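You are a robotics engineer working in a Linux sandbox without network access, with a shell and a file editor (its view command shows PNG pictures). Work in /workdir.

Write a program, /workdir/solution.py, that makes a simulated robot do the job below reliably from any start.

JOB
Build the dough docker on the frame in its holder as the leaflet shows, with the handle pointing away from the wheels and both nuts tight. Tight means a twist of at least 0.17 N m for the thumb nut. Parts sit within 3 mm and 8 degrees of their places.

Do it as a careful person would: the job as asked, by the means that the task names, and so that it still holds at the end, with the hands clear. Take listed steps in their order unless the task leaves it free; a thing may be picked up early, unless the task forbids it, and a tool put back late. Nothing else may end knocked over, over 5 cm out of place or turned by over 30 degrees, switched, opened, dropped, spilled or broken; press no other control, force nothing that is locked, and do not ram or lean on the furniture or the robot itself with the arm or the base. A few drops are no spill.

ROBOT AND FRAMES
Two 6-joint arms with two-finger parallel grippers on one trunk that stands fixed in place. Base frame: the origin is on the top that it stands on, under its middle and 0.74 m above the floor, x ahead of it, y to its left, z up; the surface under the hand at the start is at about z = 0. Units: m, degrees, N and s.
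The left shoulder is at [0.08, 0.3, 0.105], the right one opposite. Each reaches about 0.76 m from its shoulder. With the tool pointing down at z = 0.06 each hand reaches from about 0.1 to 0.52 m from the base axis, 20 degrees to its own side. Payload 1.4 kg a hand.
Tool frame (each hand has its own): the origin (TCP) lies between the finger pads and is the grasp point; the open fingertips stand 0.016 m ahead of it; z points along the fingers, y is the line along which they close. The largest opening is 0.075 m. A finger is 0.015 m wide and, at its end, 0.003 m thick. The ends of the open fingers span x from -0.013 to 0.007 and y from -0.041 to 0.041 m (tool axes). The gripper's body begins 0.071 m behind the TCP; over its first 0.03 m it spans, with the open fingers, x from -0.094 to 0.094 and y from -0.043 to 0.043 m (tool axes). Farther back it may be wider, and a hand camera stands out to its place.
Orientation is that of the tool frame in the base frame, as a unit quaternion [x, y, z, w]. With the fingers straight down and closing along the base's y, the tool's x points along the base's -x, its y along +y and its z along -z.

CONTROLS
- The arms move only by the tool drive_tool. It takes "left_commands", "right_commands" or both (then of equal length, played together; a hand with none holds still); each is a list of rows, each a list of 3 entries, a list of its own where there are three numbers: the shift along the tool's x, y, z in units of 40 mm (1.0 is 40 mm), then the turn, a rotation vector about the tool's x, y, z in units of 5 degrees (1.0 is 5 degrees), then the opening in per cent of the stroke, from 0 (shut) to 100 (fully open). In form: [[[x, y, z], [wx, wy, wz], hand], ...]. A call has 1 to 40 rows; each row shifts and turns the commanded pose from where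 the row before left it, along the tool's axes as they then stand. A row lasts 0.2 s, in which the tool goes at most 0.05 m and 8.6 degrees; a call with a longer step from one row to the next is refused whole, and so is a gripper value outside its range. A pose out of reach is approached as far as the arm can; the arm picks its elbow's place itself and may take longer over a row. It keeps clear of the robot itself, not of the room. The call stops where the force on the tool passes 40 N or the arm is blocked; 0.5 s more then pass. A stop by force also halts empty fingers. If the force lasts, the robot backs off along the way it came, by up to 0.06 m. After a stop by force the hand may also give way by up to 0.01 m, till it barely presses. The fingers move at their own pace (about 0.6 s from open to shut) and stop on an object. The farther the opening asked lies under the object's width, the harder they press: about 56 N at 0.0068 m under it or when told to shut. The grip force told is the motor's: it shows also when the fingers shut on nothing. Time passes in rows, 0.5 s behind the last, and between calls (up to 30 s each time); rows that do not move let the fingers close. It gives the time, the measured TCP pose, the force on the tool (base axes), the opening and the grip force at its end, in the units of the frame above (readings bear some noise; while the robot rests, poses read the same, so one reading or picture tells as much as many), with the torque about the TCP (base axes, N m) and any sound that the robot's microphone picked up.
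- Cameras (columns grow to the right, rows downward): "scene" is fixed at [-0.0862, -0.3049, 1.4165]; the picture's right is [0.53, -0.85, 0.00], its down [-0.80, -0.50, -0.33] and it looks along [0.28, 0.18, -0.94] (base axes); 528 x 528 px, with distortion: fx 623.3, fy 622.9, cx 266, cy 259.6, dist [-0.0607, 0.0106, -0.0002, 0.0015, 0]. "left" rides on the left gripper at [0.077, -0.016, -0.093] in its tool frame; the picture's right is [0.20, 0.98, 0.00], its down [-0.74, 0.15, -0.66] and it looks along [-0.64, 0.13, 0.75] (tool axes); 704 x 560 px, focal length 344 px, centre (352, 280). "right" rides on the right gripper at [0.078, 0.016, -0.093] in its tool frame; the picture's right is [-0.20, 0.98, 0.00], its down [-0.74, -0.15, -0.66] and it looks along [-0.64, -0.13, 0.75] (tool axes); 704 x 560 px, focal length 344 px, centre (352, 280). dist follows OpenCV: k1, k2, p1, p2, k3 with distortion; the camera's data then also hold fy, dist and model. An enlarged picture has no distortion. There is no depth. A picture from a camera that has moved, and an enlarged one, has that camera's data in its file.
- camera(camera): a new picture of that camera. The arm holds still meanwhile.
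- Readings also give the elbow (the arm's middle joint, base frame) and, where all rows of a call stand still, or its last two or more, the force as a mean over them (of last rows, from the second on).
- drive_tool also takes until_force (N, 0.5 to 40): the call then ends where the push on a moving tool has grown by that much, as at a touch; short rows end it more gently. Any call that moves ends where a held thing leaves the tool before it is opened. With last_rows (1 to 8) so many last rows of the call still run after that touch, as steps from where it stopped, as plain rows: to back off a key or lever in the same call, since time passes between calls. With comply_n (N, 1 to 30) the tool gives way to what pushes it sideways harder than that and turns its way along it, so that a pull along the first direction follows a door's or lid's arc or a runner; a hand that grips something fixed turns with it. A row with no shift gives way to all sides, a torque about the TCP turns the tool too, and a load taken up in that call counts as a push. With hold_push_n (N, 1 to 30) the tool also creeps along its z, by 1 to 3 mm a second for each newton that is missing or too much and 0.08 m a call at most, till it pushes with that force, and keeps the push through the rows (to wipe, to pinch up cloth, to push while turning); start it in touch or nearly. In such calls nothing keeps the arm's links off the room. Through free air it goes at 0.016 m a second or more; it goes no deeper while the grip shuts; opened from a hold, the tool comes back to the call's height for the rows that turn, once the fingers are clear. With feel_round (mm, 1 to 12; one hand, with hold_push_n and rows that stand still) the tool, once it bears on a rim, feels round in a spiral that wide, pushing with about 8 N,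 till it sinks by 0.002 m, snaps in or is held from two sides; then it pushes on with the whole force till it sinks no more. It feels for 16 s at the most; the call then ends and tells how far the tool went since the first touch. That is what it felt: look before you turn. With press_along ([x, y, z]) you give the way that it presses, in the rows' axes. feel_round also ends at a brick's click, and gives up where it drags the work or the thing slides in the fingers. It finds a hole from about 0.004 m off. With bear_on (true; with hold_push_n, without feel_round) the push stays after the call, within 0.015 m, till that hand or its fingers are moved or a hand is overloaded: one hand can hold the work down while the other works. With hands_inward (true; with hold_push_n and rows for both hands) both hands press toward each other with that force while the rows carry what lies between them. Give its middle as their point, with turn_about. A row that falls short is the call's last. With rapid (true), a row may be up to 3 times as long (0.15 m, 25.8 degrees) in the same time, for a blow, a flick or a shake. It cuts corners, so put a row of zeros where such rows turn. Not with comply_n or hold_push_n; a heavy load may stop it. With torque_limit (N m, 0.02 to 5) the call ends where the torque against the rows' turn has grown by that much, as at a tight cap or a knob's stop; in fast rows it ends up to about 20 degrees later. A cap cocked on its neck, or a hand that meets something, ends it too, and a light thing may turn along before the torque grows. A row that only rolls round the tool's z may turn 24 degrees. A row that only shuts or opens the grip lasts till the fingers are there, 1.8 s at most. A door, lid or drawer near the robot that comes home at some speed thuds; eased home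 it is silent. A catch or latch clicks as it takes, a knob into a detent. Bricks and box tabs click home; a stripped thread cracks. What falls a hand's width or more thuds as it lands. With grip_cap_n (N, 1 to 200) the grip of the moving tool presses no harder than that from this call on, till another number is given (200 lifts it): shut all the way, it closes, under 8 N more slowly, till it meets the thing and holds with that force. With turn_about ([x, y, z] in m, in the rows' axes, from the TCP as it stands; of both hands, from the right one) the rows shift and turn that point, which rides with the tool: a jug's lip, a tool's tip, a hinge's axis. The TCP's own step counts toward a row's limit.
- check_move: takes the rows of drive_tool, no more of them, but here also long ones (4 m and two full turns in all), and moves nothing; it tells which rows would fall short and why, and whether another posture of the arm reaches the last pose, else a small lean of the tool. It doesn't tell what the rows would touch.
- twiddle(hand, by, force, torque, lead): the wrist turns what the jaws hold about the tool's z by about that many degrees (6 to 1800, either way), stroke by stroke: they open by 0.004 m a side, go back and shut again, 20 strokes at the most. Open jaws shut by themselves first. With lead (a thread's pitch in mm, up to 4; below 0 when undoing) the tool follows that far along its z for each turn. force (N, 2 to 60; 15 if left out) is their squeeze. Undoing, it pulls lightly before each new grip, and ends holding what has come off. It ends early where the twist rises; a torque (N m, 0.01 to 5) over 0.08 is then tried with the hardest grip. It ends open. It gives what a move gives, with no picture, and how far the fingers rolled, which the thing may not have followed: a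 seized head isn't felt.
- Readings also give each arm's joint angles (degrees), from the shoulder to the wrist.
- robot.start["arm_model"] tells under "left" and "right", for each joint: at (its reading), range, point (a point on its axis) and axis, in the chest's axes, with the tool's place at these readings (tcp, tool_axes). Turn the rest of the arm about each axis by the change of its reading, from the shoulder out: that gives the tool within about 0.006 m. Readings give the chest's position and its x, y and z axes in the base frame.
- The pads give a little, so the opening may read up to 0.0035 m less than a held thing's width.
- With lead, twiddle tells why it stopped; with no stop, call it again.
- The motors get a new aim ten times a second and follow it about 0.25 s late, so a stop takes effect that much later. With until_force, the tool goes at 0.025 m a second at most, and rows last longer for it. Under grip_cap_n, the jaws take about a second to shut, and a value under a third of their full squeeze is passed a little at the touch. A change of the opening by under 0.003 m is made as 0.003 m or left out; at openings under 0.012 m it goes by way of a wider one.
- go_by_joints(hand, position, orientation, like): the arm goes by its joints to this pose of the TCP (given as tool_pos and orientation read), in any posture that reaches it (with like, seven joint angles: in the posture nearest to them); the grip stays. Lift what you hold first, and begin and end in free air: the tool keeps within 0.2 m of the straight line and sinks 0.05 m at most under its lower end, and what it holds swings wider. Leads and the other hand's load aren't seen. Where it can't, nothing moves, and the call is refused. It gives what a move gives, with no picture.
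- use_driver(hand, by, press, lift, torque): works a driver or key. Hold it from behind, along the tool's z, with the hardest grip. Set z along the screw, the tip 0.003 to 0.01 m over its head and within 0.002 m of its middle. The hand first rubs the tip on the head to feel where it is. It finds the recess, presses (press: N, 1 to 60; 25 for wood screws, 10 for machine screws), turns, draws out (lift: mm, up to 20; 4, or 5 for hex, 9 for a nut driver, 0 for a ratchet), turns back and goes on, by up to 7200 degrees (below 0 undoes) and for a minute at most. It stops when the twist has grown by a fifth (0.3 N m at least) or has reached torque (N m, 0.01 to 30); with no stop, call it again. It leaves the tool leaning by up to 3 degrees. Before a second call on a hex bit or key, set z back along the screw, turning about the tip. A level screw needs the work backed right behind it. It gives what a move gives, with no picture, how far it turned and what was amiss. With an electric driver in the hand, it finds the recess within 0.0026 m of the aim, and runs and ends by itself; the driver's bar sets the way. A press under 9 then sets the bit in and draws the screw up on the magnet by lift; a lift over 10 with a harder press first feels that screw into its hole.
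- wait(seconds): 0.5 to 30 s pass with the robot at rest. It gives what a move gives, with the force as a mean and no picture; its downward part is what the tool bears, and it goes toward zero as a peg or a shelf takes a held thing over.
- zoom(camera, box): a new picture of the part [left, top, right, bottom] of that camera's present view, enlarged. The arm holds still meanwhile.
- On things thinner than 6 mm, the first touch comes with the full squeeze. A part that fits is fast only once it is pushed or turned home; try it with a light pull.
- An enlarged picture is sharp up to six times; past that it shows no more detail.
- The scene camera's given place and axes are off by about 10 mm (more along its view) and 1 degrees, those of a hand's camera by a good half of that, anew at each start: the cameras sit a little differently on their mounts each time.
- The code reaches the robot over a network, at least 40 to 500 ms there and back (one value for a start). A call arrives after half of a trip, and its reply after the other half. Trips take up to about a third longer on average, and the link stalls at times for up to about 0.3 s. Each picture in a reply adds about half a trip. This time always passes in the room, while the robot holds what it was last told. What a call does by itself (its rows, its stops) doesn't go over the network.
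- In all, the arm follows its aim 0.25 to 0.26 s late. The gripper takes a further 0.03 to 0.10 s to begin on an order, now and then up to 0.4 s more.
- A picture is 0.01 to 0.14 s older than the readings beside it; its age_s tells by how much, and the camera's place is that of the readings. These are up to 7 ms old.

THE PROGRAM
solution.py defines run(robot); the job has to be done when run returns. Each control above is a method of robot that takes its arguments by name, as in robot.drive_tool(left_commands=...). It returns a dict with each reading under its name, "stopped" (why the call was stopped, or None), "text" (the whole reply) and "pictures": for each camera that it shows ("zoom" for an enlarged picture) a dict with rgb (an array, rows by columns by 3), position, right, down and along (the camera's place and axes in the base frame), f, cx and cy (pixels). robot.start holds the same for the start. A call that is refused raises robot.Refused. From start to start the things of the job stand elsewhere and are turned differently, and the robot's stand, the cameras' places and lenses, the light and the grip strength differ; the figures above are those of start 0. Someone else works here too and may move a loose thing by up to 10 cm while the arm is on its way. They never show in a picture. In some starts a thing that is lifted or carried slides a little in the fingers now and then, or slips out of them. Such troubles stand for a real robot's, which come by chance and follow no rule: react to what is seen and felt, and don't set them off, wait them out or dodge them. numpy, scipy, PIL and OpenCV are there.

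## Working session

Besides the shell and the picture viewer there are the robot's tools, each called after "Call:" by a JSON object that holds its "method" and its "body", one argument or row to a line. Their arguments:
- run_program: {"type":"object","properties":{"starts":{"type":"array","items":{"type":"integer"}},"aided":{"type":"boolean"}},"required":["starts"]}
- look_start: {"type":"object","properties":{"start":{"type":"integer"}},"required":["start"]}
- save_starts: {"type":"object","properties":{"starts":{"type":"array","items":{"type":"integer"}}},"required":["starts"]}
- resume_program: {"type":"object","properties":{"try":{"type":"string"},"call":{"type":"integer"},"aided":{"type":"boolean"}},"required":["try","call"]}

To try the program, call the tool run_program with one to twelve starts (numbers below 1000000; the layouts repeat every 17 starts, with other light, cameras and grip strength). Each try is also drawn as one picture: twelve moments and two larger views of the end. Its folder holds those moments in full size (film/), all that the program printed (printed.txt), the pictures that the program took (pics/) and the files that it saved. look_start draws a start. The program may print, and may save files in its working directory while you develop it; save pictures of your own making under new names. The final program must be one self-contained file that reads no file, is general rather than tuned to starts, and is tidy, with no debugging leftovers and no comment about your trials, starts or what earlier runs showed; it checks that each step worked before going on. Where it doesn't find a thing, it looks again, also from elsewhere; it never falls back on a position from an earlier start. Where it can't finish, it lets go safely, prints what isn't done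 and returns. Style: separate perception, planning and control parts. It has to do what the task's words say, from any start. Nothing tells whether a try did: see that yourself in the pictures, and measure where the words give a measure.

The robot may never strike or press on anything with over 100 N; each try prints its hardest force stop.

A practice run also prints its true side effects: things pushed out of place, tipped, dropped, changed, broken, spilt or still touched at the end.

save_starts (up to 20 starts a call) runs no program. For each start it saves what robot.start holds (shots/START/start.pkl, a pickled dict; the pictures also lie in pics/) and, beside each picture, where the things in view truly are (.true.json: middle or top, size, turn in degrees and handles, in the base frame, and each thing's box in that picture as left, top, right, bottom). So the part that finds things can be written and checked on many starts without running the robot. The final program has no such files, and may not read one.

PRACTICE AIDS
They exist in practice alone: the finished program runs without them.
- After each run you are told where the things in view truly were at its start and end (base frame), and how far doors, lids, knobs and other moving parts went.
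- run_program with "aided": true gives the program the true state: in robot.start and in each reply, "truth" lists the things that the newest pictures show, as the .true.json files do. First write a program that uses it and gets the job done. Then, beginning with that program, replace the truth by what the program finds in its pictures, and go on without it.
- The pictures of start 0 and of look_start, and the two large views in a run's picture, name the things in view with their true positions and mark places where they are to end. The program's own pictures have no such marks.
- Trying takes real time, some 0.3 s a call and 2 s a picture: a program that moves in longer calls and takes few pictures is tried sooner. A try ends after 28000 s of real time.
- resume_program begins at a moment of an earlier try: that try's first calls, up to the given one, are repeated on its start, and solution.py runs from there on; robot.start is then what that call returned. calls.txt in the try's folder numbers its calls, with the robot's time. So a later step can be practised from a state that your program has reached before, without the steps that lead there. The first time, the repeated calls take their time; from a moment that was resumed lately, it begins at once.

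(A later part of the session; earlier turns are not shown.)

```bash
cd /workdir/dev; cat src/h_hand.py src/i_crew.py src/k_pick.py
```

```text
# =============================================================================
# Control: one hand
# =============================================================================
ROW_SHIFT, ROW_TURN = 0.04, 7.5       # the longest row used
ROWS_PER_CALL = 40


class Setback(Exception):
    """A step did not go as planned; the job looks again and retries."""


class Unfinished(Exception):
    """A step cannot be done, and retrying would not help."""


class Hand:
    """Drives one arm with its gripper, and takes pictures with its camera."""

    def __init__(self, robot, side):
        self.robot, self.side, self.arm = robot, side, Arm(side, robot.start)
        self.reply = robot.start
        self.anchor()
        self.asked = MAX_OPENING
        self.held = self.hold = None     # the part in the fingers, and its pose in the tool's axes
        self.shunned = []                # poses that it failed to take

    def anchor(self):
        """Takes the command to be where the tool is, as at the start and after a stop."""
        self.aim = self.reading          # the commanded pose
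        self.course = self.joints        # where the joints would stand if the hand touched nothing
        self.bias = np.zeros(6)          # by how much the command has to lead that, apart from friction
        self.moves = 0                   # through free air, that the bias was learnt from

    @property
    def reading(self):
        return read_pose(self.reply, self.side)

    @property
    def joints(self):
        return self.arm.read_joints(self.reading)

    @property
    def tool(self):
        return self.arm.tool(self.joints)

    @property
    def opening(self):
        return self.reply[f"{self.side}_width"] / MM

    @property
    def strain(self):
        """How far the command lies beyond the tool, in the base frame."""
        return (self.arm.tool(self.course) - self.tool)[:3, 3]

    @property
    def holding(self):
        return self.held is not None and -4.5 < self.opening - self.held.width < 3

    def rows(self, aims):
        steps = [inverse(a) @ b for a, b in zip([self.aim, *aims], aims)]
        return {f"{self.side}_commands": [[(step[:3, 3] / 0.04).tolist(), (turn_vector(step[:3, :3]) / 5).tolist(),
                                           100 * self.asked / MAX_OPENING] for step in steps]}

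    def refusals(self, way, beyond=()):
        """Asks the robot whether it would refuse the way to its end, and whether any of the joint angles beyond it."""
        corners = np.array([self.joints, *way])
        lengths = np.append(0, np.cumsum(np.abs(np.diff(corners, axis=0)).max(1) + 1e-6))
        marks = np.linspace(0, lengths[-1], min(ROWS_PER_CALL - len(beyond), int(lengths[-1] / 5) + 2))
        joints = np.column_stack([np.interp(marks, lengths, column) for column in corners.T])
        try:
            text = self.robot.check_move(**self.rows(self.arm.reading(np.vstack([joints, *beyond]))))["text"]
        except self.robot.Refused:
            return True, False
        short = re.search(r"fall short: row ([\d, ]+)", text)
        rows = np.array(re.findall(r"\d+", short.group(1)) if short else [], int)
        note("   refusal", text[:60], "...", text[text.find("("):][:70]) if short else 0  # DBG
        return bool(np.any(rows < len(joints))), bool(np.any(rows >= len(joints)))

    def drive(self, aims, **options):
        """Plays one row for each commanded pose; tells why it was stopped, if it was."""
        for first in range(0, len(aims), ROWS_PER_CALL):
            batch = aims[first:first + ROWS_PER_CALL]
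            try:
                self.reply = self.robot.drive_tool(**self.rows(batch), **options)
            except self.robot.Refused as refusal:
                raise Setback(f"the {self.side} arm refused a move: {refusal}") from None
            self.aim = batch[-1]
            if self.reply["stopped"]:
                self.anchor()
                return self.reply["stopped"]
        return None

    def follow(self, way, pace=1.0, opening=None, **options):
        """Runs through these joint angles, easing in and out; a new opening is reached first."""
        corners = [self.course, *way]
        if self.arm.slack(np.array(corners[1:])).min() < -1:
            raise Setback(f"the {self.side} arm cannot reach that far")
        joints = np.vstack([np.linspace(a, b, int(np.abs(b - a).max() / 2) + 2) for a, b in zip(corners, corners[1:])])
        poses = self.arm.reading(joints)
        rows = np.cumsum([0] + [max(distance(a, b) / ROW_SHIFT, turn_between(a, b) / ROW_TURN) / pace + 1e-9
                                for a, b in zip(poses, poses[1:])])
        speeds = np.ones(1)
        while speeds.sum() < rows[-1]:
            ramp = np.arange(len(speeds) + 1)
            speeds = np.minimum(1, 0.4 * (1 + np.minimum(ramp, ramp[::-1])))
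        marks = np.append(0, np.cumsum(speeds)) / speeds.sum() * rows[-1]
        joints = np.column_stack([np.interp(marks, rows, column) for column in joints.T])
        aims, sense = [], np.zeros(6)
        if opening is not None:
            aims, self.asked = [self.aim], opening
        for before, after in zip(joints, joints[1:]):
            sense = np.clip(sense + (after - before) / 0.12, -1, 1)
            aims.append(self.arm.reading(after + self.bias + sense * self.arm.friction(after)))
        self.course = joints[-1]
        return self.drive(aims, **options)

    def travel(self, way, pace=1.0, **options):
        """Follows a way through free air."""
        self.course = self.joints
        stopped = self.follow(way, pace, **options)
        if stopped:
            raise Setback(stopped)
        if "out of reach" not in self.reply["text"]:
            self.moves += 1
            self.bias += (self.course - self.joints) * max(0.15, 1 / (self.moves + 0.3))
        elif np.linalg.norm(self.strain) > 6 * MM:
            raise Setback(f"the {self.side} arm fell short")

    def line(self, goal):
        """Joint angles along the straight line of the tool from its course to the goal."""
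        start = self.arm.tool(self.course)
        count = int(max(distance(start, goal) / 0.008, turn_between(start, goal) / 4)) + 1
        return self.arm.joints_for(np.array([blend(start, goal, (k + 1) / count) for k in range(count)]))

    def glide(self, goal, pace=0.5, **options):
        self.course = self.joints
        self.travel(self.line(goal), pace, **options)

    def press(self, goal, pace=0.25, **options):
        """Moves the command along a straight line, whether or not the tool can follow."""
        return self.follow(self.line(goal), pace, **options)

    def settle(self, goal, tolerance, point=(0, 0, 0), tries=3):
        """Goes to the goal, and tries anew till that point of the tool is within the tolerance (twice that in height)."""
        for _ in range(tries):
            self.glide(goal, 0.3)
            miss = carried(self.tool, point) - carried(goal, point)
            note("   settle", miss / MM)  # DBG
            if np.linalg.norm(miss * (1, 1, 0.5)) < tolerance:
                break

    def rise(self, height, pace=0.6):
        """Goes straight up by that much, or by as much of it as is in reach."""
        joints = self.arm.joints_for(lifted(self.tool, np.linspace(0, height, 12)))
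        reached = int(np.cumprod(self.arm.slack(joints) > -0.5).sum())
        if height > MM and reached > 1:
            self.travel(joints[1:reached], pace)

    def open_to(self, opening, force=200):
        self.asked = float(np.clip(opening, 0, MAX_OPENING))
        self.drive([self.aim], grip_cap_n=force)

    def look(self, point=None, zoom=2.0, wide=False):
        """A view from the camera: wide, enlarged round a point, or both."""
        lens, pictures = self.arm.lens, []
        if point is not None:
            half = lens.size / zoom / 2
            middle = np.clip(lens.project(carried(inverse(self.arm.camera(self.joints)), point)), half, lens.size - half)
            corners = np.concatenate([middle - half, middle + half]).astype(int).tolist()
            pictures.append(self.robot.zoom(camera=self.side, box=corners)["pictures"]["zoom"])
        if point is None or wide:
            pictures.append(self.robot.camera(camera=self.side)["pictures"][self.side])
        view = View([Picture.of(data) for data in pictures])
        joints = self.arm.read_joints(camera_pose(pictures[0]) @ inverse(self.arm.read_mount))
        return Shot(self.arm, joints, view.behind(finger_shape(round(self.opening)), inverse(self.arm.camera_in_tool)))


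# =============================================================================
# Control: both hands in the scene
# =============================================================================
class Crew:
    def __init__(self, robot):
        self.hands = [Hand(robot, side) for side in ("left", "right")]
        self.scene = Scene()

    def other(self, hand):
        return self.hands[1 - self.hands.index(hand)]

    def room(self, hand, alone=False):
        """The hand's free room, with the other hand where it is, or else parked."""
        other = self.other(hand)
        joints = other.arm.joints_for(parking(other.arm)) if alone else other.joints
        return Room(hand.arm, self.scene, other.arm, joints, hand.shunned)

    def way(self, hand, T, beyond=()):
        """A free way to that pose that the robot accepts, along with the poses beyond it; None if there is none."""
        load = part_balls(hand.held, hand.hold) if hand.held else None
        beyond = [hand.arm.joints_for(further) for further in beyond]
        if beyond and hand.arm.slack(np.array(beyond)).min() < -1:
            return None
        routes = self.room(hand).routes(hand.joints, hand.arm.joints_for(T), max(hand.opening, hand.asked), load)
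        for way in itertools.islice(routes, 10):
            on_the_way, at_the_end = hand.refusals(way, beyond)
            if at_the_end:
                break
            if not on_the_way:
                return way
        return None

    def go(self, hand, poses):
        """Goes to the first of the poses that there is a way to; tells whether there was any."""
        for T in poses:
            way = self.way(hand, T)
            if way is not None:
                hand.travel(way)
                return True
        return False

    def park(self, hand):
        T = parking(hand.arm)
        if distance(hand.tool, T) > 0.02 and not self.go(hand, [T]):
            hand.rise(0.04)
            if not self.go(hand, [T]):
                raise Setback(f"no free way for the {hand.side} arm to stand aside")


# =============================================================================
# Control: fetching a part
# =============================================================================
GRIP_FORCE = 25
MOST_PLANS = 150
LEEWAY = 3 * MM * np.array([(0, 0, 0), (1, 0, 0), (0, 1, 0), (-1, 0, 0), (0, -1, 0)])


class Picker:
    def __init__(self, crew, survey):
        self.crew, self.scene, self.survey = crew, crew.scene, survey

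    def holder(self):
        """The hand that holds a part, if one does; a part that has slipped out is noted as lost."""
        for hand in self.crew.hands:
            if hand.held and not hand.holding:
                print(f"a {hand.held.name} has slipped out of the {hand.side} hand")
                self.scene.lost_near, hand.held = hand.tool[:3, 3], None
        return next((hand for hand in self.crew.hands if hand.held), None)

    def fetch(self, step):
        """Gets the step's part into a hand by a grip that can seat it: that hand, and the seated part's pose."""
        for _ in range(8):
            hand = self.holder()
            if hand:
                seats, cost = mount_costs(self.crew.room(hand, alone=True), step, inverse(hand.hold)[None])
                note("seat", ht(seats[0] @ inverse(hand.hold)), cost[0])  # DBG
                if cost[0] < 60:
                    return hand, seats[0]
                self.set_down(hand)
            hand, transfer = self.approach(step)
            if self.take(hand, transfer) and transfer.stop is not None:
                self.set_down(hand, [transfer.stop])
        raise Setback("no grip is found that can seat it")

    def parts(self, kind):
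        return [thing for thing in self.scene.loose if thing.kind is kind]

    def approach(self, step):
        """Plans the next move of a part, and brings the open hand over it."""
        if self.scene.lost_near is not None or not self.parts(step.kind):
            self.survey.search()
        if not self.parts(step.kind):
            raise Unfinished(f"no {step.kind.name} is to be seen")
        for _ in range(MOST_PLANS):
            rooms = [self.crew.room(hand, alone=True) for hand in self.crew.hands]
            transfer = plan_transfer(rooms, self.parts(step.kind), step)
            if transfer is None:
                break
            hand = next(hand for hand in self.crew.hands if hand.arm is transfer.arm)
            note("PLAN", step, hand.side, transfer.thing.pose[:2, 3], ht(transfer.pick), round(transfer.cost, 1), transfer.stop is None)  # DBG
            self.crew.park(self.crew.other(hand))
            hand.asked = step.kind.width + FINGER_PLAY
            way = self.crew.way(hand, raised(transfer.pick, HOVER), [shifted(transfer.pick, shift) for shift in LEEWAY])
            if way is not None:
                hand.travel(way)
                return hand, transfer
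            hand.shunned.append(transfer.pick)
        for hand in self.crew.hands:
            hand.shunned.clear()
        self.forget(self.parts(step.kind)[0])
        raise Setback("no hand can take it where it is thought to lie")

    def forget(self, thing):
        self.scene.loose.remove(thing)
        self.scene.lost_near = thing.middle

    def sight(self, hand, thing, reach):
        """Looks at a loose part from close by; tells how far it is from where it was believed to be."""
        shot = hand.look(thing.middle, 2.5 if thing.kind.length < 50 else 1.5)
        seen, support = sight_part(shot, thing, reach)
        note("sight", thing.kind.name, round(support, 2), (seen - thing.pose)[:3, 3] / MM, versus(thing.kind, seen))  # DBG
        if support < 0.36:
            self.forget(thing)
            self.scene.misses.append(thing.middle)
            raise Setback(f"the {thing.kind.name} is not where it was seen")
        off, thing.pose = distance(seen, thing.pose) + 0.2 * MM * turn_between(seen, thing.pose), seen
        return off

    def take(self, hand, transfer):
        """Goes down on the part, grips it and lifts it; tells if it did, for a closer look may call for a new plan."""
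        thing, kind = transfer.thing, transfer.thing.kind
        grasp = inverse(thing.pose) @ transfer.pick
        for _ in range(3):
            off = self.sight(hand, thing, 25 * MM)
            if not np.isfinite(self.crew.room(hand).cost(raised(thing.pose @ grasp, MM)[None], hand.asked, thing)[0]):
                hand.shunned.append(thing.pose @ grasp)
                return False
            if off < 4 * MM:
                break
            hand.glide(raised(thing.pose @ grasp, HOVER))
        try:
            hand.settle(thing.pose @ grasp, 1.5 * MM, tries=2)
            self.sight(hand, thing, 6 * MM)
            if distance(hand.tool, thing.pose @ grasp) > 1.8 * MM:
                hand.settle(thing.pose @ grasp, 1.2 * MM)
            self.grip(hand, thing, thing.pose @ grasp @ inverse(transfer.grip))
        except Setback:
            hand.shunned.append(transfer.pick)
            hand.open_to(kind.width + FINGER_PLAY)
            hand.rise(HOVER)
            raise
        hand.rise(HOVER)
        see_held(hand, hand.look(hand.tool[:3, 3], 3 if kind.length < 50 else 1.7))
        return True

    def grip(self, hand, thing, place):
        hand.open_to(0, GRIP_FORCE)
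        hand.held, hand.hold = thing.kind, inverse(hand.tool) @ place
        hand.hold[1, 3] -= carried(hand.hold, thing.kind.solids[0].pose[:3, 3] * (0, 0, 1))[1]
        note("gripped", hand.opening, hand.reply[hand.side + "_grip_force"])  # DBG
        if not hand.holding:
            hand.held = None
            raise Setback(f"the fingers did not close on the {thing.kind.name}")
        self.scene.loose.remove(thing)

    def set_down(self, hand, wishes=()):
        """Sets the held part down on the table, at one of the wished poses if it can."""
        kind, grip, room = hand.held, inverse(hand.hold), self.crew.room(hand)
        wishes = [T for T in wishes if np.isfinite(room.cost(raised(T @ grip, MM)[None], kind.width + FINGER_PLAY)[0])]
        for place in [*wishes, *resting_places(room, kind, grip)[:30]]:
            way = self.crew.way(hand, raised(place @ grip, HOVER), [place @ grip])
            if way is not None:
                hand.travel(way)
                see_held(hand, hand.look(hand.tool[:3, 3], 3 if kind.length < 50 else 1.7))
                hand.glide(raised(place @ inverse(hand.hold), 6 * MM))
                hand.press(raised(place @ inverse(hand.hold), -MM), 0.15)
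                hand.open_to(kind.width + FINGER_PLAY)
                hand.held = None
                self.scene.loose.append(Thing(kind, place))
                hand.rise(HOVER)
                return
        raise Setback(f"there is no place to set the {kind.name} down")


def see_held(hand, shot):
    """Finds how the part sits in the fingers now."""
    fit = find_held(hand.held, shot.view, inverse(hand.arm.camera_in_tool), hand.hold)
    hold = hand.arm.camera_in_tool @ fit.pose
    note("held", round(fit.support, 2), fit.count, drift(hand.hold, hold)[:3] / MM, np.degrees(drift(hand.hold, hold)[3:]), versus(hand.held, shot.camera @ fit.pose))  # DBG
    if fit.support > 0.25:
        hand.hold = hold
    return fit
```

```bash
cd /workdir/dev; cat src/l_mount.py src/m_job.py src/f1_scene.py src/f2_sight.py
```

```text
# =============================================================================
# Control: putting a part on the frame; heights are of its underside, in mm over the frame's foot
# =============================================================================
SEAT_TOLERANCE = 2.0
NUT_SINKS = 3.0           # a nut slides that far onto its stud before the thread takes
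NUT_PITCH = 1.0
NUT_SQUEEZE, NUT_CLEAR = 17.0, 50.0      # openings while it is turned, and while the hand goes back
TIGHT_TORQUE = 0.33       # N m; well over the twist asked for, as the joints' friction blurs the reading
MOST_STROKES = 60


class Mounting:
    """Lines the held part up with its post, slides it down, lets it go and checks that it sits."""

    def __init__(self, crew, hand, step, goal):
        self.crew, self.scene, self.hand, self.step, self.kind = crew, crew.scene, hand, step, step.kind
        self.assembly = self.scene.assembly()
        self.seat = inverse(self.scene.frame) @ goal
        self.frame = self.scene.frame        # as this hand finds it in its present posture
        self.watcher = None

    def tool_at(self, height, spin=0.0, frame=None):
        """The tool's pose with the part at that height, plumb over or under the middle of the stud."""
        middle = (SHOULDER + STUD_TOP) / 2
        part = (self.frame if frame is None else frame) @ raised(self.seat, (middle - self.step.z) * MM)
        return spun_about_z(raised(part, (height - middle) * MM), spin) @ inverse(self.hand.hold)

    def height(self, frame=None):
        part = (self.hand.tool @ self.hand.hold)[:3, 3]
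        return carried(inverse(self.frame if frame is None else frame), part)[2] / MM

    def run(self):
        self.crew.park(self.crew.other(self.hand))
        if not self.crew.go(self.hand, [self.tool_at(STUD_TOP + APPROACH - 4)]):
            self.hand.shunned.append(self.tool_at(STUD_TOP + APPROACH - 4))
            raise Setback("there is no way to the frame")
        try:
            self.put_on()
        except Setback:
            if self.hand.holding or not self.has_dropped_home():
                self.withdraw()
                raise
        self.hand.held = None
        self.fasten()
        self.scene.mounted.append(Thing(self.kind, self.scene.frame @ self.seat))
        self.withdraw()

    def put_on(self):
        if self.kind in (HANDLE, LINK, NUT):
            self.call_watcher()
        self.frame = self.sight_frame()
        self.hand.glide(self.tool_at(STUD_TOP + 5), 0.3)
        self.frame = self.sight_frame()
        if self.kind is LINK:
            self.pass_edge(STUD_TOP, 7)
        else:
            self.frame = self.pass_edge(STUD_TOP, STUD_TOP - SHOULDER - 5)
            self.pass_edge(SHOULDER, 7)
        for _ in range(4):
            self.slide_down()
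            self.hand.open_to(self.kind.width + RELEASE_PLAY)
            height = self.height_on_post(self.height())
            if height < self.step.z + SEAT_TOLERANCE:
                return
            self.hand.glide(self.tool_at(max(height, self.lowest())), 0.3)
            self.hand.open_to(0, GRIP_FORCE)
        raise Unfinished(f"the {self.kind.name} sticks {height - self.step.z:.0f} mm over its seat")

    def fasten(self):
        """What is left to do once the part is on."""

    def withdraw(self):
        self.hand.rise((STUD_TOP + APPROACH - 4 - self.height()) * MM, 0.3 if self.hand.holding else 0.7)
        if self.watcher:
            self.crew.park(self.watcher)

    def call_watcher(self):
        """Brings the other hand's camera to where it sees the part from the side."""
        if not self.watcher:
            watcher, part = self.crew.other(self.hand), (self.hand.tool @ self.hand.hold)[:3, 3]
            watcher.asked = MAX_OPENING
            across = heading_of(part - self.hand.arm.camera(self.hand.joints)[:3, 3])
            if self.crew.go(watcher, lookouts(self.crew.room(watcher), part - 0.02 * UP, across)[:6]):
                self.watcher = watcher

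    def sight_frame(self):
        """Where the frame stands for the hand, from how the cameras see the held part stand to it."""
        hand, kind = self.hand, self.kind
        if not hand.holding:
            raise Setback(f"the {kind.name} is no longer in the fingers")
        shot = hand.look((hand.tool @ hand.hold)[:3, 3] - 0.01 * UP, 2)
        held = see_held(hand, shot)
        stand = locate(self.assembly, shot.view.behind(kind.shape, held.pose), [shot.seen(self.frame)],
                       trust(2 * MM, 0.7, 0.7), 6 * MM)
        note("frame", round(stand.support, 2), stand.count, rel(held, stand), versus(None, shot.camera @ stand.pose))  # DBG
        draw(shot, [(kind.shape, held.pose), (self.assembly, stand.pose)], "aim")  # DBG
        sightings = [(held, stand)] if min(held.support, stand.support) > 0.25 else []
        frame, part = shot.camera @ stand.pose if sightings else self.frame, hand.tool @ hand.hold
        if not sightings:
            self.call_watcher()
        if self.watcher:
            shot = self.watcher.look(part[:3, 3] - 0.01 * UP, 3.5)
            held, stand = watch_held(shot, self.assembly, self.scene.frame, kind, finger_shape(round(hand.opening)),
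                                     inverse(frame) @ part, hand.hold)
            note("watch", round(stand.support, 2), round(held.support, 2), held.count, rel(held, stand))  # DBG
            draw(shot, [(kind.shape, held.pose), (self.assembly, stand.pose)], "watch")  # DBG
            if min(held.support, stand.support) > 0.3:
                sightings.append((held, stand))
        if not sightings:
            raise Setback(f"the frame is not seen under the {kind.name}")
        seen = frame @ relative_pose(sightings)
        note("fused", rel(relative_pose(sightings)), true_place(kind))  # DBG
        hand.hold = inverse(hand.tool) @ pose(part[:3, 3], seen[:3, :3])
        return shifted(frame, part[:3, 3] - seen[:3, 3])

    def pass_edge(self, edge, depth):
        """Slides the part that far (mm) past an edge of its post; where the frame is then seen to stand."""
        hand = self.hand
        for _ in range(4):
            hand.settle(self.tool_at(edge + 3), 1.0 * MM, hand.hold[:3, 3])
            stopped = hand.press(self.tool_at(edge - depth), 0.2)
            frame = self.sight_frame()
            note("EDGE", edge, stopped, self.height(frame), hand.strain / MM)  # DBG
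            if self.height(frame) < edge - min(depth - 3.7, 3):
                return frame
            hand.rise((edge + 6 - self.height(frame)) * MM, 0.2)
            self.call_watcher()
            self.frame = self.sight_frame()
            hand.glide(self.tool_at(edge + 5), 0.3)
            self.frame = self.sight_frame()
        raise Setback(f"the {self.kind.name} does not go onto its post")

    def lowest(self):
        """The height down to which the hand has room to carry the part."""
        left = free_descent(self.crew.room(self.hand), self.step,
                            (self.scene.frame @ self.seat @ inverse(self.hand.hold))[None])[0][0]
        return min(self.step.z + left / MM - 2, SHOULDER if self.kind is LINK else SHOULDER - 7)

    def slide_down(self):
        top, bottom = self.height(), self.lowest()
        for height in np.linspace(top, bottom, int(abs(top - bottom) / 28) + 2)[1:]:
            stopped = self.hand.press(self.tool_at(height))
            note("down", round(height), self.hand.strain / MM, self.hand.reply[self.hand.side + "_wrist_force"], tru(self.kind.name.split()[-1], "frame")[-90:])  # DBG
            if stopped or self.hand.strain[2] < -5 * MM:
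                break

    def sight_on_post(self, hand, frame, low, high):
        """The height of the part that is let go on its post, and where the frame stands; None if it is not seen."""
        low, high = (low - self.step.z) * MM, (high - self.step.z) * MM
        middle = carried(frame @ self.seat, UP * (low + high + self.kind.height * MM) / 2)
        shot = hand.look(middle, 2 if high - low < 0.03 else 1.3)
        part, stand = find_on_post(shot, self.assembly, frame, self.kind, self.seat, low, high)
        relative = inverse(stand.pose) @ part.pose
        note("POST", round(part.support, 2), part.count, round(stand.support, 2), rel(relative), "seat", self.step.z)  # DBG
        if min(part.support, stand.support) < 0.28 or part.count < 25:
            return None
        return relative[2, 3] / MM, shot.camera @ stand.pose

    def height_on_post(self, at_most):
        """How high the part is on its post; where this hand cannot tell, the other one looks."""
        found = self.sight_on_post(self.hand, self.frame, self.step.z - 1, at_most + 4)
        if found is None:
            self.call_watcher()
            found = self.watcher and self.sight_on_post(self.watcher, self.scene.frame, self.step.z - 1, at_most + 4)
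        if found is None:
            raise Setback(f"the {self.kind.name} is not seen on its post")
        return found[0]

    def has_dropped_home(self):
        """Whether a part that has left the fingers sits on its seat all the same."""
        self.hand.open_to(self.kind.width + RELEASE_PLAY)
        self.withdraw()
        middle = carried(self.scene.frame @ self.seat, UP * self.kind.height * MM / 2)
        poses = lookouts(self.crew.room(self.hand), middle + 0.04 * UP, yaw_of(self.scene.frame))
        highest = STUD_TOP - NUT_SINKS if self.kind is NUT else self.step.z
        found = self.crew.go(self.hand, poses[:6]) and self.sight_on_post(self.hand, self.scene.frame, highest - 1, highest + 9)
        return bool(found) and found[0] < highest + SEAT_TOLERANCE


class Screwing(Mounting):
    """Sets a nut on its stud and turns it down, stroke by stroke, till the twist stops the hand twice running."""

    def put_on(self):
        self.call_watcher()
        self.frame = self.sight_frame()
        self.hand.glide(self.tool_at(STUD_TOP + 5), 0.3)
        self.frame = self.sight_frame()
        self.pass_edge(STUD_TOP, NUT_SINKS + 2)

    def stroke_span(self):
        """How far the hand has room to turn clockwise."""
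        angles = np.arange(0, 200, 5)
        room = self.crew.room(self.hand)
        cost = np.max([room.cost(np.array([self.tool_at(height, -angle, self.scene.frame) for angle in angles]), NUT_CLEAR)
                       for height in (self.step.z, STUD_TOP)], axis=0)
        return angles[max(6, np.argmax(np.append(cost, np.inf) > max(8, cost[0] + 1)) - 1)]

    def fasten(self):
        hand = self.hand
        if self.watcher:
            self.crew.park(self.watcher)
        span = self.stroke_span()
        frames = [self.frame, self.frame]        # as found from both ends of the stroke

        def arc(height, start, end):
            return hand.arm.joints_for(np.array([self.tool_at(height, -angle, blend(*frames, angle / span))
                                                 for angle in np.linspace(start, end, 25)]))

        def look(end, height):
            found = self.sight_on_post(hand, frames[end], height - 2, height + 2)
            if found:
                frames[end] = blend(frames[end], found[1], 0.7)
            return found[0] if found else height

        height, stops = STUD_TOP - NUT_SINKS, 0
        checkpoint(None, "fasten", [self.hand.side, self.step.x, self.seat, self.frame])  # DBG
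        for stroke in range(MOST_STROKES):
            push = 2.0 if height > STUD_TOP - NUT_SINKS - 0.6 else 0.3
            pace = 0.9 if height > self.step.z + 0.9 else 0.5
            stopped = hand.follow(arc(height - push, 0, span), pace, NUT_SQUEEZE, grip_cap_n=200, torque_limit=TIGHT_TORQUE)
            turned = (yaw_of(self.frame @ self.seat) - yaw_of(hand.tool @ hand.hold) + 90) % 360 - 90
            note("STROKE", stroke, round(turned), "of", span, hand.opening, hand.reply[hand.side + "_grip_force"], hand.strain / MM, hand.reply[hand.side + "_wrist_torque"], tru("nut", "frame"))  # DBG
            stops = stops + 1 if stopped and "torque" in stopped else 0
            height = max(self.step.z, height - NUT_PITCH * turned / 360)
            hand.open_to(NUT_CLEAR)
            if stops >= 2 and turned < 70 and height < self.step.z + SEAT_TOLERANCE:
                return
            if not stopped and stroke % 6 == 0:
                height = look(1, height)
            hand.follow(arc(height, np.clip(turned, 0, span), 0))
            height = look(0, height)
        raise Unfinished("the thumb nut does not come tight")


# =============================================================================
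# Control: the job
# =============================================================================
ATTEMPTS = 6


class Job:
    def __init__(self, robot):
        self.crew = Crew(robot)
        self.survey = Survey(self.crew)
        self.picker = Picker(self.crew, self.survey)

    @property
    def steps_left(self):
        return leaflet_steps()[len(self.crew.scene.mounted):]

    def build(self):
        if not self.crew.scene.things():  # DBG
            self.survey.look_round()
        while self.steps_left:
            checkpoint(self, "step")  # DBG
            self.do(self.steps_left[0])
        self.survey.inspect()

    def do(self, step):
        for _ in range(ATTEMPTS):
            try:
                hand, goal = self.picker.fetch(step)
                (Screwing if step.kind is NUT else Mounting)(self.crew, hand, step, goal).run()
            except Setback as setback:
                print(f"{step}: {setback}")
                note("SETBACK", setback)  # DBG
            if step not in self.steps_left:
                return
        raise Unfinished(f"{ATTEMPTS} attempts have failed")

    def leave(self):
        """Sets down what is still held, and takes both hands clear."""
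        for hand in self.crew.hands:
            try:
                if self.picker.holder() is hand:
                    self.picker.set_down(hand)
                self.crew.park(hand)
            except Setback as setback:
                print(f"the {hand.side} hand is not clear: {setback}")


def run(robot):
    job = Job(robot)
    job = begin(robot)  # DBG
    try:
        job.build()
        print("The dough docker is built, and both nuts are tight.")
    except (Setback, Unfinished) as trouble:
        print(f"Stopped: {trouble}. Not done: {'; '.join(map(str, job.steps_left)) or 'the last check'}.")
    job.leave()
# =============================================================================
# Perception: what is known of the table
# =============================================================================
class Scene:
    def __init__(self):
        self.holder = self.frame = self.leaflet = self.rest = None
        self.loose, self.mounted = [], []
        self.lost_near = None     # where a part was last known to be, till it is looked for
        self.misses = []          # places where a part was expected and a close look showed none

    def things(self):
        return self.loose + self.mounted

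    def missing(self, kind):
        return STOCK[kind] - sum(thing.kind is kind for thing in self.things())

    def is_free(self, point, margin):
        return all(thing.gap_to(point) > margin for thing in self.loose)

    def assembly(self):
        """The edge model of the frame with all that is on it; the wheels may have spun, so their spikes are left out."""
        shape = Shape().add(FRAME).add(HOLDER, edges=False)
        for thing in self.mounted:
            shape.add(HUB if thing.kind is WHEEL else thing.kind.shape, inverse(self.frame) @ thing.pose)
        return shape

    def cover(self):
        """What stands on the table and is no loose part, as solids that hide the table."""
        shape = Shape()
        shape.drum(75, 0, 300)
        if self.leaflet is not None:
            depth, height = LEAFLET_LENGTH * np.sin(np.radians(LEAFLET_LEAN)), LEAFLET_LENGTH * np.cos(np.radians(LEAFLET_LEAN))
            corners = [(x, side * (LEAFLET_WIDTH / 2 + 8), z) for side in (-1, 1) for x, z in ((-12, 0), (depth, 0), (depth - 12, height))]
            shape.solid(carried(self.leaflet, np.array(corners) * MM) / MM)
        if self.holder is not None:
            shape.solid(carried(self.holder, box_corners((-68, -43, 0), (68, 43, PLATE_TOP)) * MM) / MM)
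            shape.add(self.assembly(), self.frame, edges=False)
        return shape

    def furniture(self):
        """The leaflet, and all behind it."""
        if self.leaflet is None:
            return []
        depth = LEAFLET_LENGTH * np.sin(np.radians(LEAFLET_LEAN))
        board = box((0, -LEAFLET_WIDTH / 2, 0), (120, LEAFLET_WIDTH / 2, LEAFLET_LENGTH))
        return [board.at(self.leaflet @ pose(rotation=turn([0, LEAFLET_LEAN, 0]))),
                box((depth, -1500, 0), (depth + 500, 1500, 1000)).at(self.leaflet)]

    def fixtures(self):
        """The holder, the frame and the link's block; till the frame is found, all the room between the hands."""
        if self.holder is None:
            return [box((330, -200, 0), (900, 200, STUD_TOP))]
        solids = [box((-65, -40, 0), (65, 40, PLATE_TOP)).at(self.holder), box((-86, -12, 0), (86, 12, 7)).at(self.holder)]
        solids += [cylinder(radius, 0, top, x).at(self.frame) for x in (ROUND_POST, SQUARE_POST)
                   for radius, top in ((6, SHOULDER), (3, STUD_TOP))]
        if self.rest is not None:
            solids += [box((-29, -17, 0), (29, 17, REST_HEIGHT)).at(self.rest), box((-50, -12, 0), (50, 12, 6)).at(self.rest)]
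        return solids


# =============================================================================
# Perception: a part from close by, in the fingers and on the frame
# =============================================================================
PAD = np.array([0.0, 0.0, 9 * MM])      # where the fingers bear on a part, in the tool's axes


def sight_part(shot, thing, reach):
    """A loose part within reach (m) of where it is believed to lie: its pose, and how well it is shown."""
    kind = thing.kind
    yaws = (0,) if not kind.spin and lean_of(thing.pose) < 45 or reach < 0.01 else np.arange(-15, 16, 6)
    guesses = [shot.seen(turned_about(thing.pose, thing.middle, turn(UP * yaw))) for yaw in yaws]
    up = np.abs(thing.pose[2, :3])
    fit = locate(kind.shape, shot.view, guesses, trust(5 * MM, 1 + 4 * up[:2], 1 + 4 * up[2]), reach)
    seen = Thing(kind, shot.camera @ fit.pose)
    yaw = turn_vector(seen.pose[:3, :3] @ thing.pose[:3, :3].T)[2] if kind.spin or up[2] < 0.7 else 0
    draw(shot, [(kind.shape, fit.pose)], "sight")  # DBG
    return shifted(turned_about(thing.pose, thing.middle, turn(UP * yaw)), seen.middle - thing.middle), fit.support


def find_held(kind, view, tool, hold):
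    """A part between the fingers of a tool (in the camera's axes); it may have swung or slid since it had that hold."""
    best = locate(kind.shape, view, [tool @ hold], trust(1.5 * MM, (1, 1.5), 1), 2.5 * MM, scale=2.5, keep=2)
    for swings, reach in (((-10, -5, 5, 10), 3 * MM), (range(-40, 41, 5), 10 * MM)):
        guesses = [tool @ turned_about(hold, PAD, turn([0, swing, 0])) for swing in swings]
        fit = locate(kind.shape, view, guesses, trust(2 * MM, (1, 2), 1), reach, scale=2.5, keep=4)
        if fit.support > 0.9 * best.support and fit.evidence > 1.15 * best.evidence:
            best = fit
        if best.support > 0.45:
            break
    return best


def watch_held(shot, assembly, frame, kind, fingers, relative, hold):
    """Fits of a part in the other hand's fingers, believed at that pose relative to the frame, and of the frame."""
    gripped = Shape().add(kind.shape).add(fingers, inverse(hold))
    seen = shot.seen(frame)
    stand = locate(assembly, shot.view.behind(gripped, seen @ relative), [seen], trust(2 * MM, 0.7, 0.7), 6 * MM)
    view = shot.view.behind(assembly, stand.pose)
    tool = locate(gripped, view, [stand.pose @ relative], trust(2 * MM, 1, 1), 6 * MM, scale=2).pose @ inverse(hold)
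    return find_held(kind, view.behind(fingers, tool), tool, hold), stand


def relative_pose(sightings):
    """The part's pose in the frame's axes, from fits of both in each of some views."""
    first, total, pull = None, np.zeros((6, 6)), np.zeros(6)
    for part, frame in sightings:
        relative = inverse(frame.pose) @ part.pose
        first = relative if first is None else first
        back = relative[:3, :3].T
        carry = np.block([[back, -back @ np.cross(relative[:3, 3], np.eye(3)).T], [np.zeros((3, 3)), back]])
        sight = np.append(part.pose[:3, 3] @ part.pose[:3, :3], np.zeros(3))
        weights = np.linalg.inv(np.linalg.inv(part.weights) + carry @ np.linalg.inv(frame.weights) @ carry.T
                                + 0.015 ** 2 * np.outer(sight, sight) + np.linalg.inv(trust(0.15 * MM, 0.3, 0.3)))
        total, pull = total + weights, pull + weights @ drift(first, relative)
    step = np.linalg.solve(total, pull)
    return first @ pose(step[:3], turn(np.degrees(step[3:])))


def find_on_post(shot, assembly, frame, kind, seat, low, high):
    """Fits of a part that is on its post, between those heights (m) over its seat, and of the frame."""
    shape = HUB if kind is WHEEL else kind.shape
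    seen = shot.seen(frame)
    stand = locate(assembly, shot.view.behind(shape, seen @ raised(seat, max(low, 0))), [seen], trust(2 * MM, 1, 1), 6 * MM)
    guesses = [stand.pose @ raised(seat, height) for height in np.arange(low, high + 2 * MM, 2 * MM)]
    play = (0.3 if kind is NUT else 0.6) * MM
    part = locate(shape, shot.view.behind(assembly, stand.pose), guesses,
                  trust((play, play, 2 * MM), 0.5 if kind is NUT else 1.5, 2), 1.5 * MM, scale=2.5, keep=4)
    draw(shot, [(shape, part.pose), (assembly, stand.pose)], "post")  # DBG
    return part, stand
```

```bash
cd /workdir/dev; cat src/e_arm.py src/j_survey.py
```

```text
# =============================================================================
# The arms: kinematics, and the errors of their readings
# =============================================================================
UPPER_ARM, FOREARM, WRIST, FOREARM_BEND = 0.264, 0.2522, 0.0739, np.radians(13.75)
TCP_FROM_WRIST = np.array([0.044, 0.0, 0.1664])
JOINT_LOW = np.array([-148.0, -88, 30, -88, -88, -118])
JOINT_HIGH = np.array([148.0, 118, 175, 88, 88, 118])
MAX_OPENING = 75.0


def spun(axis, angles):
    """Rotations about one of the base axes by all the angles (radians)."""
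    R = np.zeros(np.shape(angles) + (3, 3))
    i, j = (axis + 1) % 3, (axis + 2) % 3
    R[..., axis, axis] = 1
    R[..., i, i] = R[..., j, j] = np.cos(angles)
    R[..., j, i], R[..., i, j] = np.sin(angles), -np.sin(angles)
    return R


def tool_pose(position, heading, tilt):
    """The tool leaning by tilt from straight down, its fingertips toward the heading."""
    return pose(position, spun(2, np.radians(heading)) @ spun(1, np.radians(180 - tilt)))


def camera_pose(picture):
    left, _, right = np.linalg.svd(np.column_stack([picture[k] for k in ("right", "down", "along")]))
    return pose(picture["position"], left @ right)


def read_pose(reply, side):
    return pose(reply[f"{side}_tool_pos"], Rotation.from_quat(reply[f"{side}_orientation"]).as_matrix())


class Arm:
    """Joint angles are those read; the tool truly stands where they and their errors put it.

    All methods also take stacks of joint angles or poses.
    """

    def __init__(self, side, start):
        self.side = side
        points = np.array(start["arm_model"][side]["point"]) + start["chest position"]
        self.base = np.append(points[0, :2], points[1, 2])
        self.shoulder_lead = np.linalg.norm(points[1, :2] - points[0, :2])
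        self.outward = np.sign(self.base[1])
        reading = read_pose(start, side)
        self.home = self.read_joints(reading)
        self.lens = Picture.of(start["pictures"][side])
        self.read_mount = inverse(reading) @ camera_pose(start["pictures"][side])
        self.mount = self.read_mount
        self.set_errors(np.zeros(12))

    def set_errors(self, errors):
        """Joint offsets, a shift of the whole arm (mm) and a turn of the camera about the TCP."""
        self.errors = errors
        self.shift = errors[6:9] * MM + (self.reading(self.home) - self.reading(self.home + errors[:6]))[:3, 3]
        self.camera_turn = pose(rotation=turn(errors[9:]))

    def bones(self, joints):
        """Shoulder, elbow, end of the forearm and wrist."""
        swing, lift, elbow, nod = np.moveaxis(np.radians(joints), -1, 0)[:4]
        out = direction(np.degrees(swing))
        points = [self.base + self.shoulder_lead * out]
        for length, angle in ((UPPER_ARM, lift), (FOREARM, lift + elbow - FOREARM_BEND), (WRIST, lift + elbow + nod)):
            points.append(points[-1] + length * (np.sin(angle)[..., None] * out + np.cos(angle)[..., None] * UP))
        return points

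    def reading(self, joints):
        """The tool's pose as the robot reads it."""
        swing, lift, elbow, nod, sway, roll = np.moveaxis(np.radians(joints), -1, 0)
        T = np.zeros(swing.shape + (4, 4))
        T[..., :3, :3] = spun(2, swing) @ spun(1, lift + elbow + nod) @ spun(0, -sway) @ spun(2, roll)
        T[..., :3, 3] = self.bones(joints)[-1] + T[..., :3, :3] @ TCP_FROM_WRIST
        T[..., 3, 3] = 1
        return T

    def read_joints(self, T):
        """The joint angles that give this reading; NaN where it is out of reach."""
        wrist = T[..., :3, 3] - T[..., :3, :3] @ TCP_FROM_WRIST - self.base
        swing = np.arctan2(wrist[..., 1], wrist[..., 0])
        R = spun(2, -swing) @ T[..., :3, :3]
        pitch = np.arctan2(R[..., 0, 2], R[..., 2, 2]) % (2 * np.pi)
        sway = np.arcsin(np.clip(R[..., 1, 2], -1, 1))
        roll = np.arctan2(R[..., 1, 0], R[..., 1, 1])
        out = np.hypot(wrist[..., 0], wrist[..., 1]) - self.shoulder_lead - WRIST * np.sin(pitch)
        up = wrist[..., 2] - WRIST * np.cos(pitch)
        cosine = (out ** 2 + up ** 2 - UPPER_ARM ** 2 - FOREARM ** 2) / (2 * UPPER_ARM * FOREARM)
        bend = np.arccos(np.where(np.abs(cosine) < 1, cosine, np.nan))
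        lift = np.arctan2(out, up) - np.arctan2(FOREARM * np.sin(bend), UPPER_ARM + FOREARM * np.cos(bend))
        elbow = bend + FOREARM_BEND
        return np.degrees(np.stack([swing, lift, elbow, pitch - lift - elbow, sway, roll], axis=-1))

    @staticmethod
    def sag(joints):
        """How far the arm's own weight bends it beyond its readings."""
        _, lift, elbow, nod, sway, _ = np.moveaxis(np.radians(joints), -1, 0)
        pitch = lift + elbow + nod
        hand = np.sin(pitch) * (0.15 * np.cos(sway) + 0.012)
        whole = hand + 0.325 * np.sin(lift + elbow - FOREARM_BEND) + 0.47 * np.sin(lift)
        return np.stack([0 * hand, whole, 0 * hand, 5.5 * hand, 0.3 * np.cos(pitch) * np.sin(sway), 0 * hand], axis=-1)

    @staticmethod
    def friction(joints):
        """Degrees by which each joint trails its command when it moves."""
        return np.array([0.14, 0.17 + 0.3 * max(0.0, np.sin(np.radians(joints[1]))), 0.15, 0.17, 0.2, 0.16])

    def true_joints(self, joints):
        return joints + self.errors[:6] + self.sag(joints) - self.sag(self.home)

    def tool(self, joints):
        """Where the tool truly is."""
        T = self.reading(self.true_joints(joints))
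        T[..., :3, 3] += self.shift
        return T

    def camera(self, joints):
        return self.tool(joints) @ self.camera_in_tool

    @property
    def camera_in_tool(self):
        return self.camera_turn @ self.mount

    def joints_for(self, T):
        """The readings at which the tool is truly at T."""
        T = np.array(T)
        T[..., :3, 3] -= self.shift
        true = self.read_joints(T)
        near = 2 * true - self.true_joints(true)
        return near + true - self.true_joints(near)

    @staticmethod
    def slack(joints):
        """Degrees left to the nearest joint limit; negative out of reach."""
        return np.nan_to_num(np.minimum(joints - JOINT_LOW, JOINT_HIGH - joints).min(-1), nan=-90)


@dataclass
class Shot:
    """A view from a hand camera, with the readings that it was taken at."""
    arm: Arm
    joints: np.ndarray
    view: View

    @property
    def camera(self):
        return self.arm.camera(self.joints)

    def seen(self, T):
        """A pose in the base frame as the camera should see it."""
        return inverse(self.camera) @ T

    def doubt(self, seen, shift=0.7 * MM, twist=0.3):
        """Covariance of such a pose, in its own axes, if the hand is off by that much."""
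        lever = carried(inverse(self.arm.camera_in_tool @ seen), np.zeros(3))
        spread = np.eye(6)
        spread[:3, 3:] = -np.cross(lever, np.eye(3))
        return spread @ np.linalg.inv(trust(shift, twist, twist)) @ spread.T


# =============================================================================
# Perception: calibration
# =============================================================================
def fit_mount(arm, shut, others):
    """Finds where the camera sits from its views of the fingers: one shut, and others by their openings."""
    belief = inverse(arm.read_mount)
    weights = trust(6 * MM, 0.4, 0.4)
    guesses = [shifted(belief, UP * depth * MM) for depth in range(-18, 19, 4)]
    best = Fit(belief, 0.0, 0, weights)
    starts = [start for guess in guesses for start in sweep(finger_shape(0), shut.coarse(belief, 1.4), guess, 16 * MM, 6)]
    for _, T in sorted(starts, key=lambda start: -start[0])[:6]:
        for blur in (5, 4, 3, 2, 1.5, 1, 1):
            fits = [refine(finger_shape(opening), view, T, belief, weights / (len(others) + 1), (blur,))
                    for opening, view in [(0, shut), *others.items()]]
            firmness = sum(fit.weights for fit in fits)
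            step = np.linalg.solve(firmness, sum(fit.weights @ drift(T, fit.pose) for fit in fits))
            T = T @ pose(step[:3], turn(np.degrees(step[3:])))
        found = Fit(T, np.mean([fit.support for fit in fits]), 0, firmness)
        best = max(best, found, key=lambda fit: fit.support)
    return best


class Calibration:
    """Works out the errors of both arms, and the holder's place, from sightings of the frame in it."""
    SPREAD = np.array([0.5, 0.35, 0.5, 2.6, 1.6, 2.4, 1.0, 1.0, 1.0, 0.45, 0.3, 0.2])

    def __init__(self, arms):
        self.arms, self.sightings, self.place = arms, [], None
        self.vote = 0.0      # for the frame standing as first seen, and not end for end

    def standing(self, turned):
        return upright(np.append(self.place[:2] * MM, 0), self.place[2] + 180 * turned)

    @property
    def holder(self):
        return self.standing(self.vote < 0)

    def count(self, arm):
        return sum(sighting[0].arm is arm for sighting in self.sightings)

    def add(self, shot, fit, lead):
        """Takes in a fit, whose evidence is ahead by that lead of the same fit end for end."""
        seen = shot.camera @ fit.pose
        if self.place is None:
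            self.place = np.append(seen[:2, 3] / MM, yaw_of(seen))
        turned = abs(wrap(yaw_of(seen) - self.place[2])) > 90
        self.vote += -lead if turned else lead
        doubt = np.linalg.inv(fit.weights) + shot.doubt(fit.pose)
        self.sightings.append((shot, turned, fit.pose, np.linalg.cholesky(np.linalg.inv(doubt)).T))
        start = np.concatenate([self.place] + [arm.errors for arm in self.arms])
        self._misfit(least_squares(self._misfit, start, loss="soft_l1", f_scale=2.0, ftol=1e-4).x)

    def _misfit(self, values):
        self.place = values[:3]
        for arm, errors in zip(self.arms, values[3:].reshape(-1, 12)):
            arm.set_errors(errors)
        return np.concatenate([arm.errors / self.SPREAD for arm in self.arms]
                              + [root @ drift(shot.seen(self.standing(turned)), seen)
                                 for shot, turned, seen, root in self.sightings])


# =============================================================================
# Control: looking round
# =============================================================================
# Poses of the left hand (x, y, z, heading, tilt) that see its half of the table; the right hand mirrors them.
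ROUND_OF_VIEWS = ((0.40, 0.33, 0.17, 3, 20), (0.30, 0.33, 0.17, 5, 5), (0.17, 0.12, 0.15, -65, 0),
                  (0.27, 0.15, 0.17, -35, 5), (0.27, 0.30, 0.15, -95, 0), (0.24, 0.48, 0.15, -55, 0))
# Poses that see the frame from close by: distance short of it, height, heading from the arm's own, tilt.
CALIBRATION_VIEWS = ((0.12, 0.19, 0, 20), (0.07, 0.195, 0, 35), (0.02, 0.195, 45, 45), (0.02, 0.195, -45, 45),
                     (0.04, 0.2, 0, 55))
SPARE_VIEWS = ((0.14, 0.18, 30, 25), (0.14, 0.18, -30, 25), (0.17, 0.15, 0, 35))
MOST_GLANCES = 30


class Survey:
    """Finds the cameras, the frame, the errors of the arms and the parts."""

    def __init__(self, crew):
        self.crew, self.scene = crew, crew.scene
        self.calibration = Calibration([hand.arm for hand in crew.hands])
        self.shots = []

    def maps(self):
        cover = self.scene.cover()
        return [TableMap(shot, cover) for shot in self.shots]

    def look_round(self):
        for hand in self.crew.hands:
            self.find_camera(hand)
        for hand in self.crew.hands:
            self.shots.append(hand.look())
            side = hand.arm.outward
            for x, y, z, heading, tilt in ROUND_OF_VIEWS:
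                if self.crew.go(hand, [tool_pose((x, y * side, z), heading * side, tilt)]):
                    self.shots.append(hand.look())
        self.find_frame()
        for hand in self.crew.hands:
            self.crew.park(self.crew.other(hand))
            self.calibrate(hand)
        self.scene.leaflet = find_leaflet(self.shots)
        maps = self.maps()
        find_parts(maps, self.scene, fallen=False)
        self.search(maps)

    @staticmethod
    def find_camera(hand):
        """Finds where the camera sits on the hand, from how it sees the fingers."""
        views = {}
        for opening in (MAX_OPENING, 0):
            hand.open_to(opening)
            views[opening] = View(hand.look(hand.tool[:3, 3], 2.4, wide=True).view.pictures)
        fit = fit_mount(hand.arm, views.pop(0), views)
        note("mount", hand.side, fit.support, (inverse(fit.pose) - hand.arm.read_mount)[:3, 3] / MM)  # DBG
        hand.arm.mount = inverse(fit.pose)

    def find_frame(self):
        self.scene.leaflet = find_leaflet(self.shots)
        first = self.maps()
        for maps in itertools.chain([first], ([table] for table in self.glances(first))):
            self.scene.holder = self.scene.frame = find_holder(maps)
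            if self.scene.holder is not None:
                return
        raise Unfinished("the frame is not to be seen")

    def calibrate(self, hand):
        for number, (back, height, aside, tilt) in enumerate(CALIBRATION_VIEWS + SPARE_VIEWS):
            count, place = self.calibration.count(hand.arm), self.scene.holder[:3, 3]
            if number >= len(CALIBRATION_VIEWS) and count >= 3:
                break
            heading = heading_of(place - hand.arm.base)
            T = tool_pose(place - back * direction(heading) + height * UP, heading + aside, tilt)
            if not np.isfinite(self.crew.room(hand).cost(T[None], 0)[0]) or not self.crew.go(hand, [T]):
                continue
            shot = hand.look(place + 0.1 * UP, 2, wide=True)
            self.shots.append(shot)
            fit, lead = sight_holder(shot, self.scene.holder, roughly=count == 0)
            note("calib", hand.side, round(fit.support, 2), fit.count, round(lead))  # DBG
            if fit.support > 0.45:
                self.calibration.add(shot, fit, lead)
                self.scene.holder = self.scene.frame = self.calibration.holder
        note("errors", hand.arm.errors, self.calibration.place)  # DBG
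        if not self.calibration.count(hand.arm):
            raise Unfinished(f"the {hand.side} camera does not make out the frame")

    def glances(self, maps, near=None):
        """New views of the table, each time of where something that those maps miss is likeliest to be."""
        rooms = [self.crew.room(hand, alone=True) for hand in self.crew.hands]
        odds, taken = likely_places(rooms, near), []
        for _ in range(MOST_GLANCES):
            for table in maps:
                odds = odds * (1 - table.seen * clearness(table.range))
            views = [(share / (1 + distance(hand.tool, T)), hand, T) for hand, room in zip(self.crew.hands, rooms)
                     for share, T in overlooks(room, odds) if not any(np.allclose(T, before) for before in taken)]
            _, hand, T = max(views, key=lambda view: view[0])
            taken.append(T)
            self.crew.park(self.crew.other(hand))
            hand.asked = 0
            maps = [TableMap(hand.look(), self.scene.cover())] if self.crew.go(hand, [T]) else []
            note("glance", hand.side, T[:3, 3], ht(T), len(maps))  # DBG
            [draw(table.shot, [], "glance") for table in maps]  # DBG
            yield from maps

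    def search(self, maps=()):
        """Looks for the parts that are missing, till none is or all the table has been seen."""
        near, self.scene.lost_near = self.scene.lost_near, None
        glances = self.glances(maps, near)
        while any(self.scene.missing(kind) for kind in STOCK) and (table := next(glances, None)):
            find_parts([table], self.scene, fallen=not maps)

    def inspect(self):
        """Checks that the finished docker stands upright in its holder."""
        middle = carried(self.scene.frame, UP * 0.09)
        for hand in self.crew.hands:
            self.crew.park(self.crew.other(hand))
            hand.asked = MAX_OPENING
            poses = lookouts(self.crew.room(hand), middle + 0.06 * UP, yaw_of(self.scene.frame))
            if self.crew.go(hand, poses[:6]):
                shot = hand.look(middle, 1.5)
                fit = locate(self.scene.assembly(), shot.view, [shot.seen(self.scene.frame)], trust(3 * MM, 2, 2), 10 * MM)
                note("inspect", fit.support, fit.count, lean_of(shot.camera @ fit.pose))  # DBG
                draw(shot, [(self.scene.assembly(), fit.pose)], "inspect")  # DBG
                if fit.support > 0.3 and lean_of(shot.camera @ fit.pose) < 6:
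                    return
        raise Unfinished("the docker is not seen to stand upright in its holder")
```

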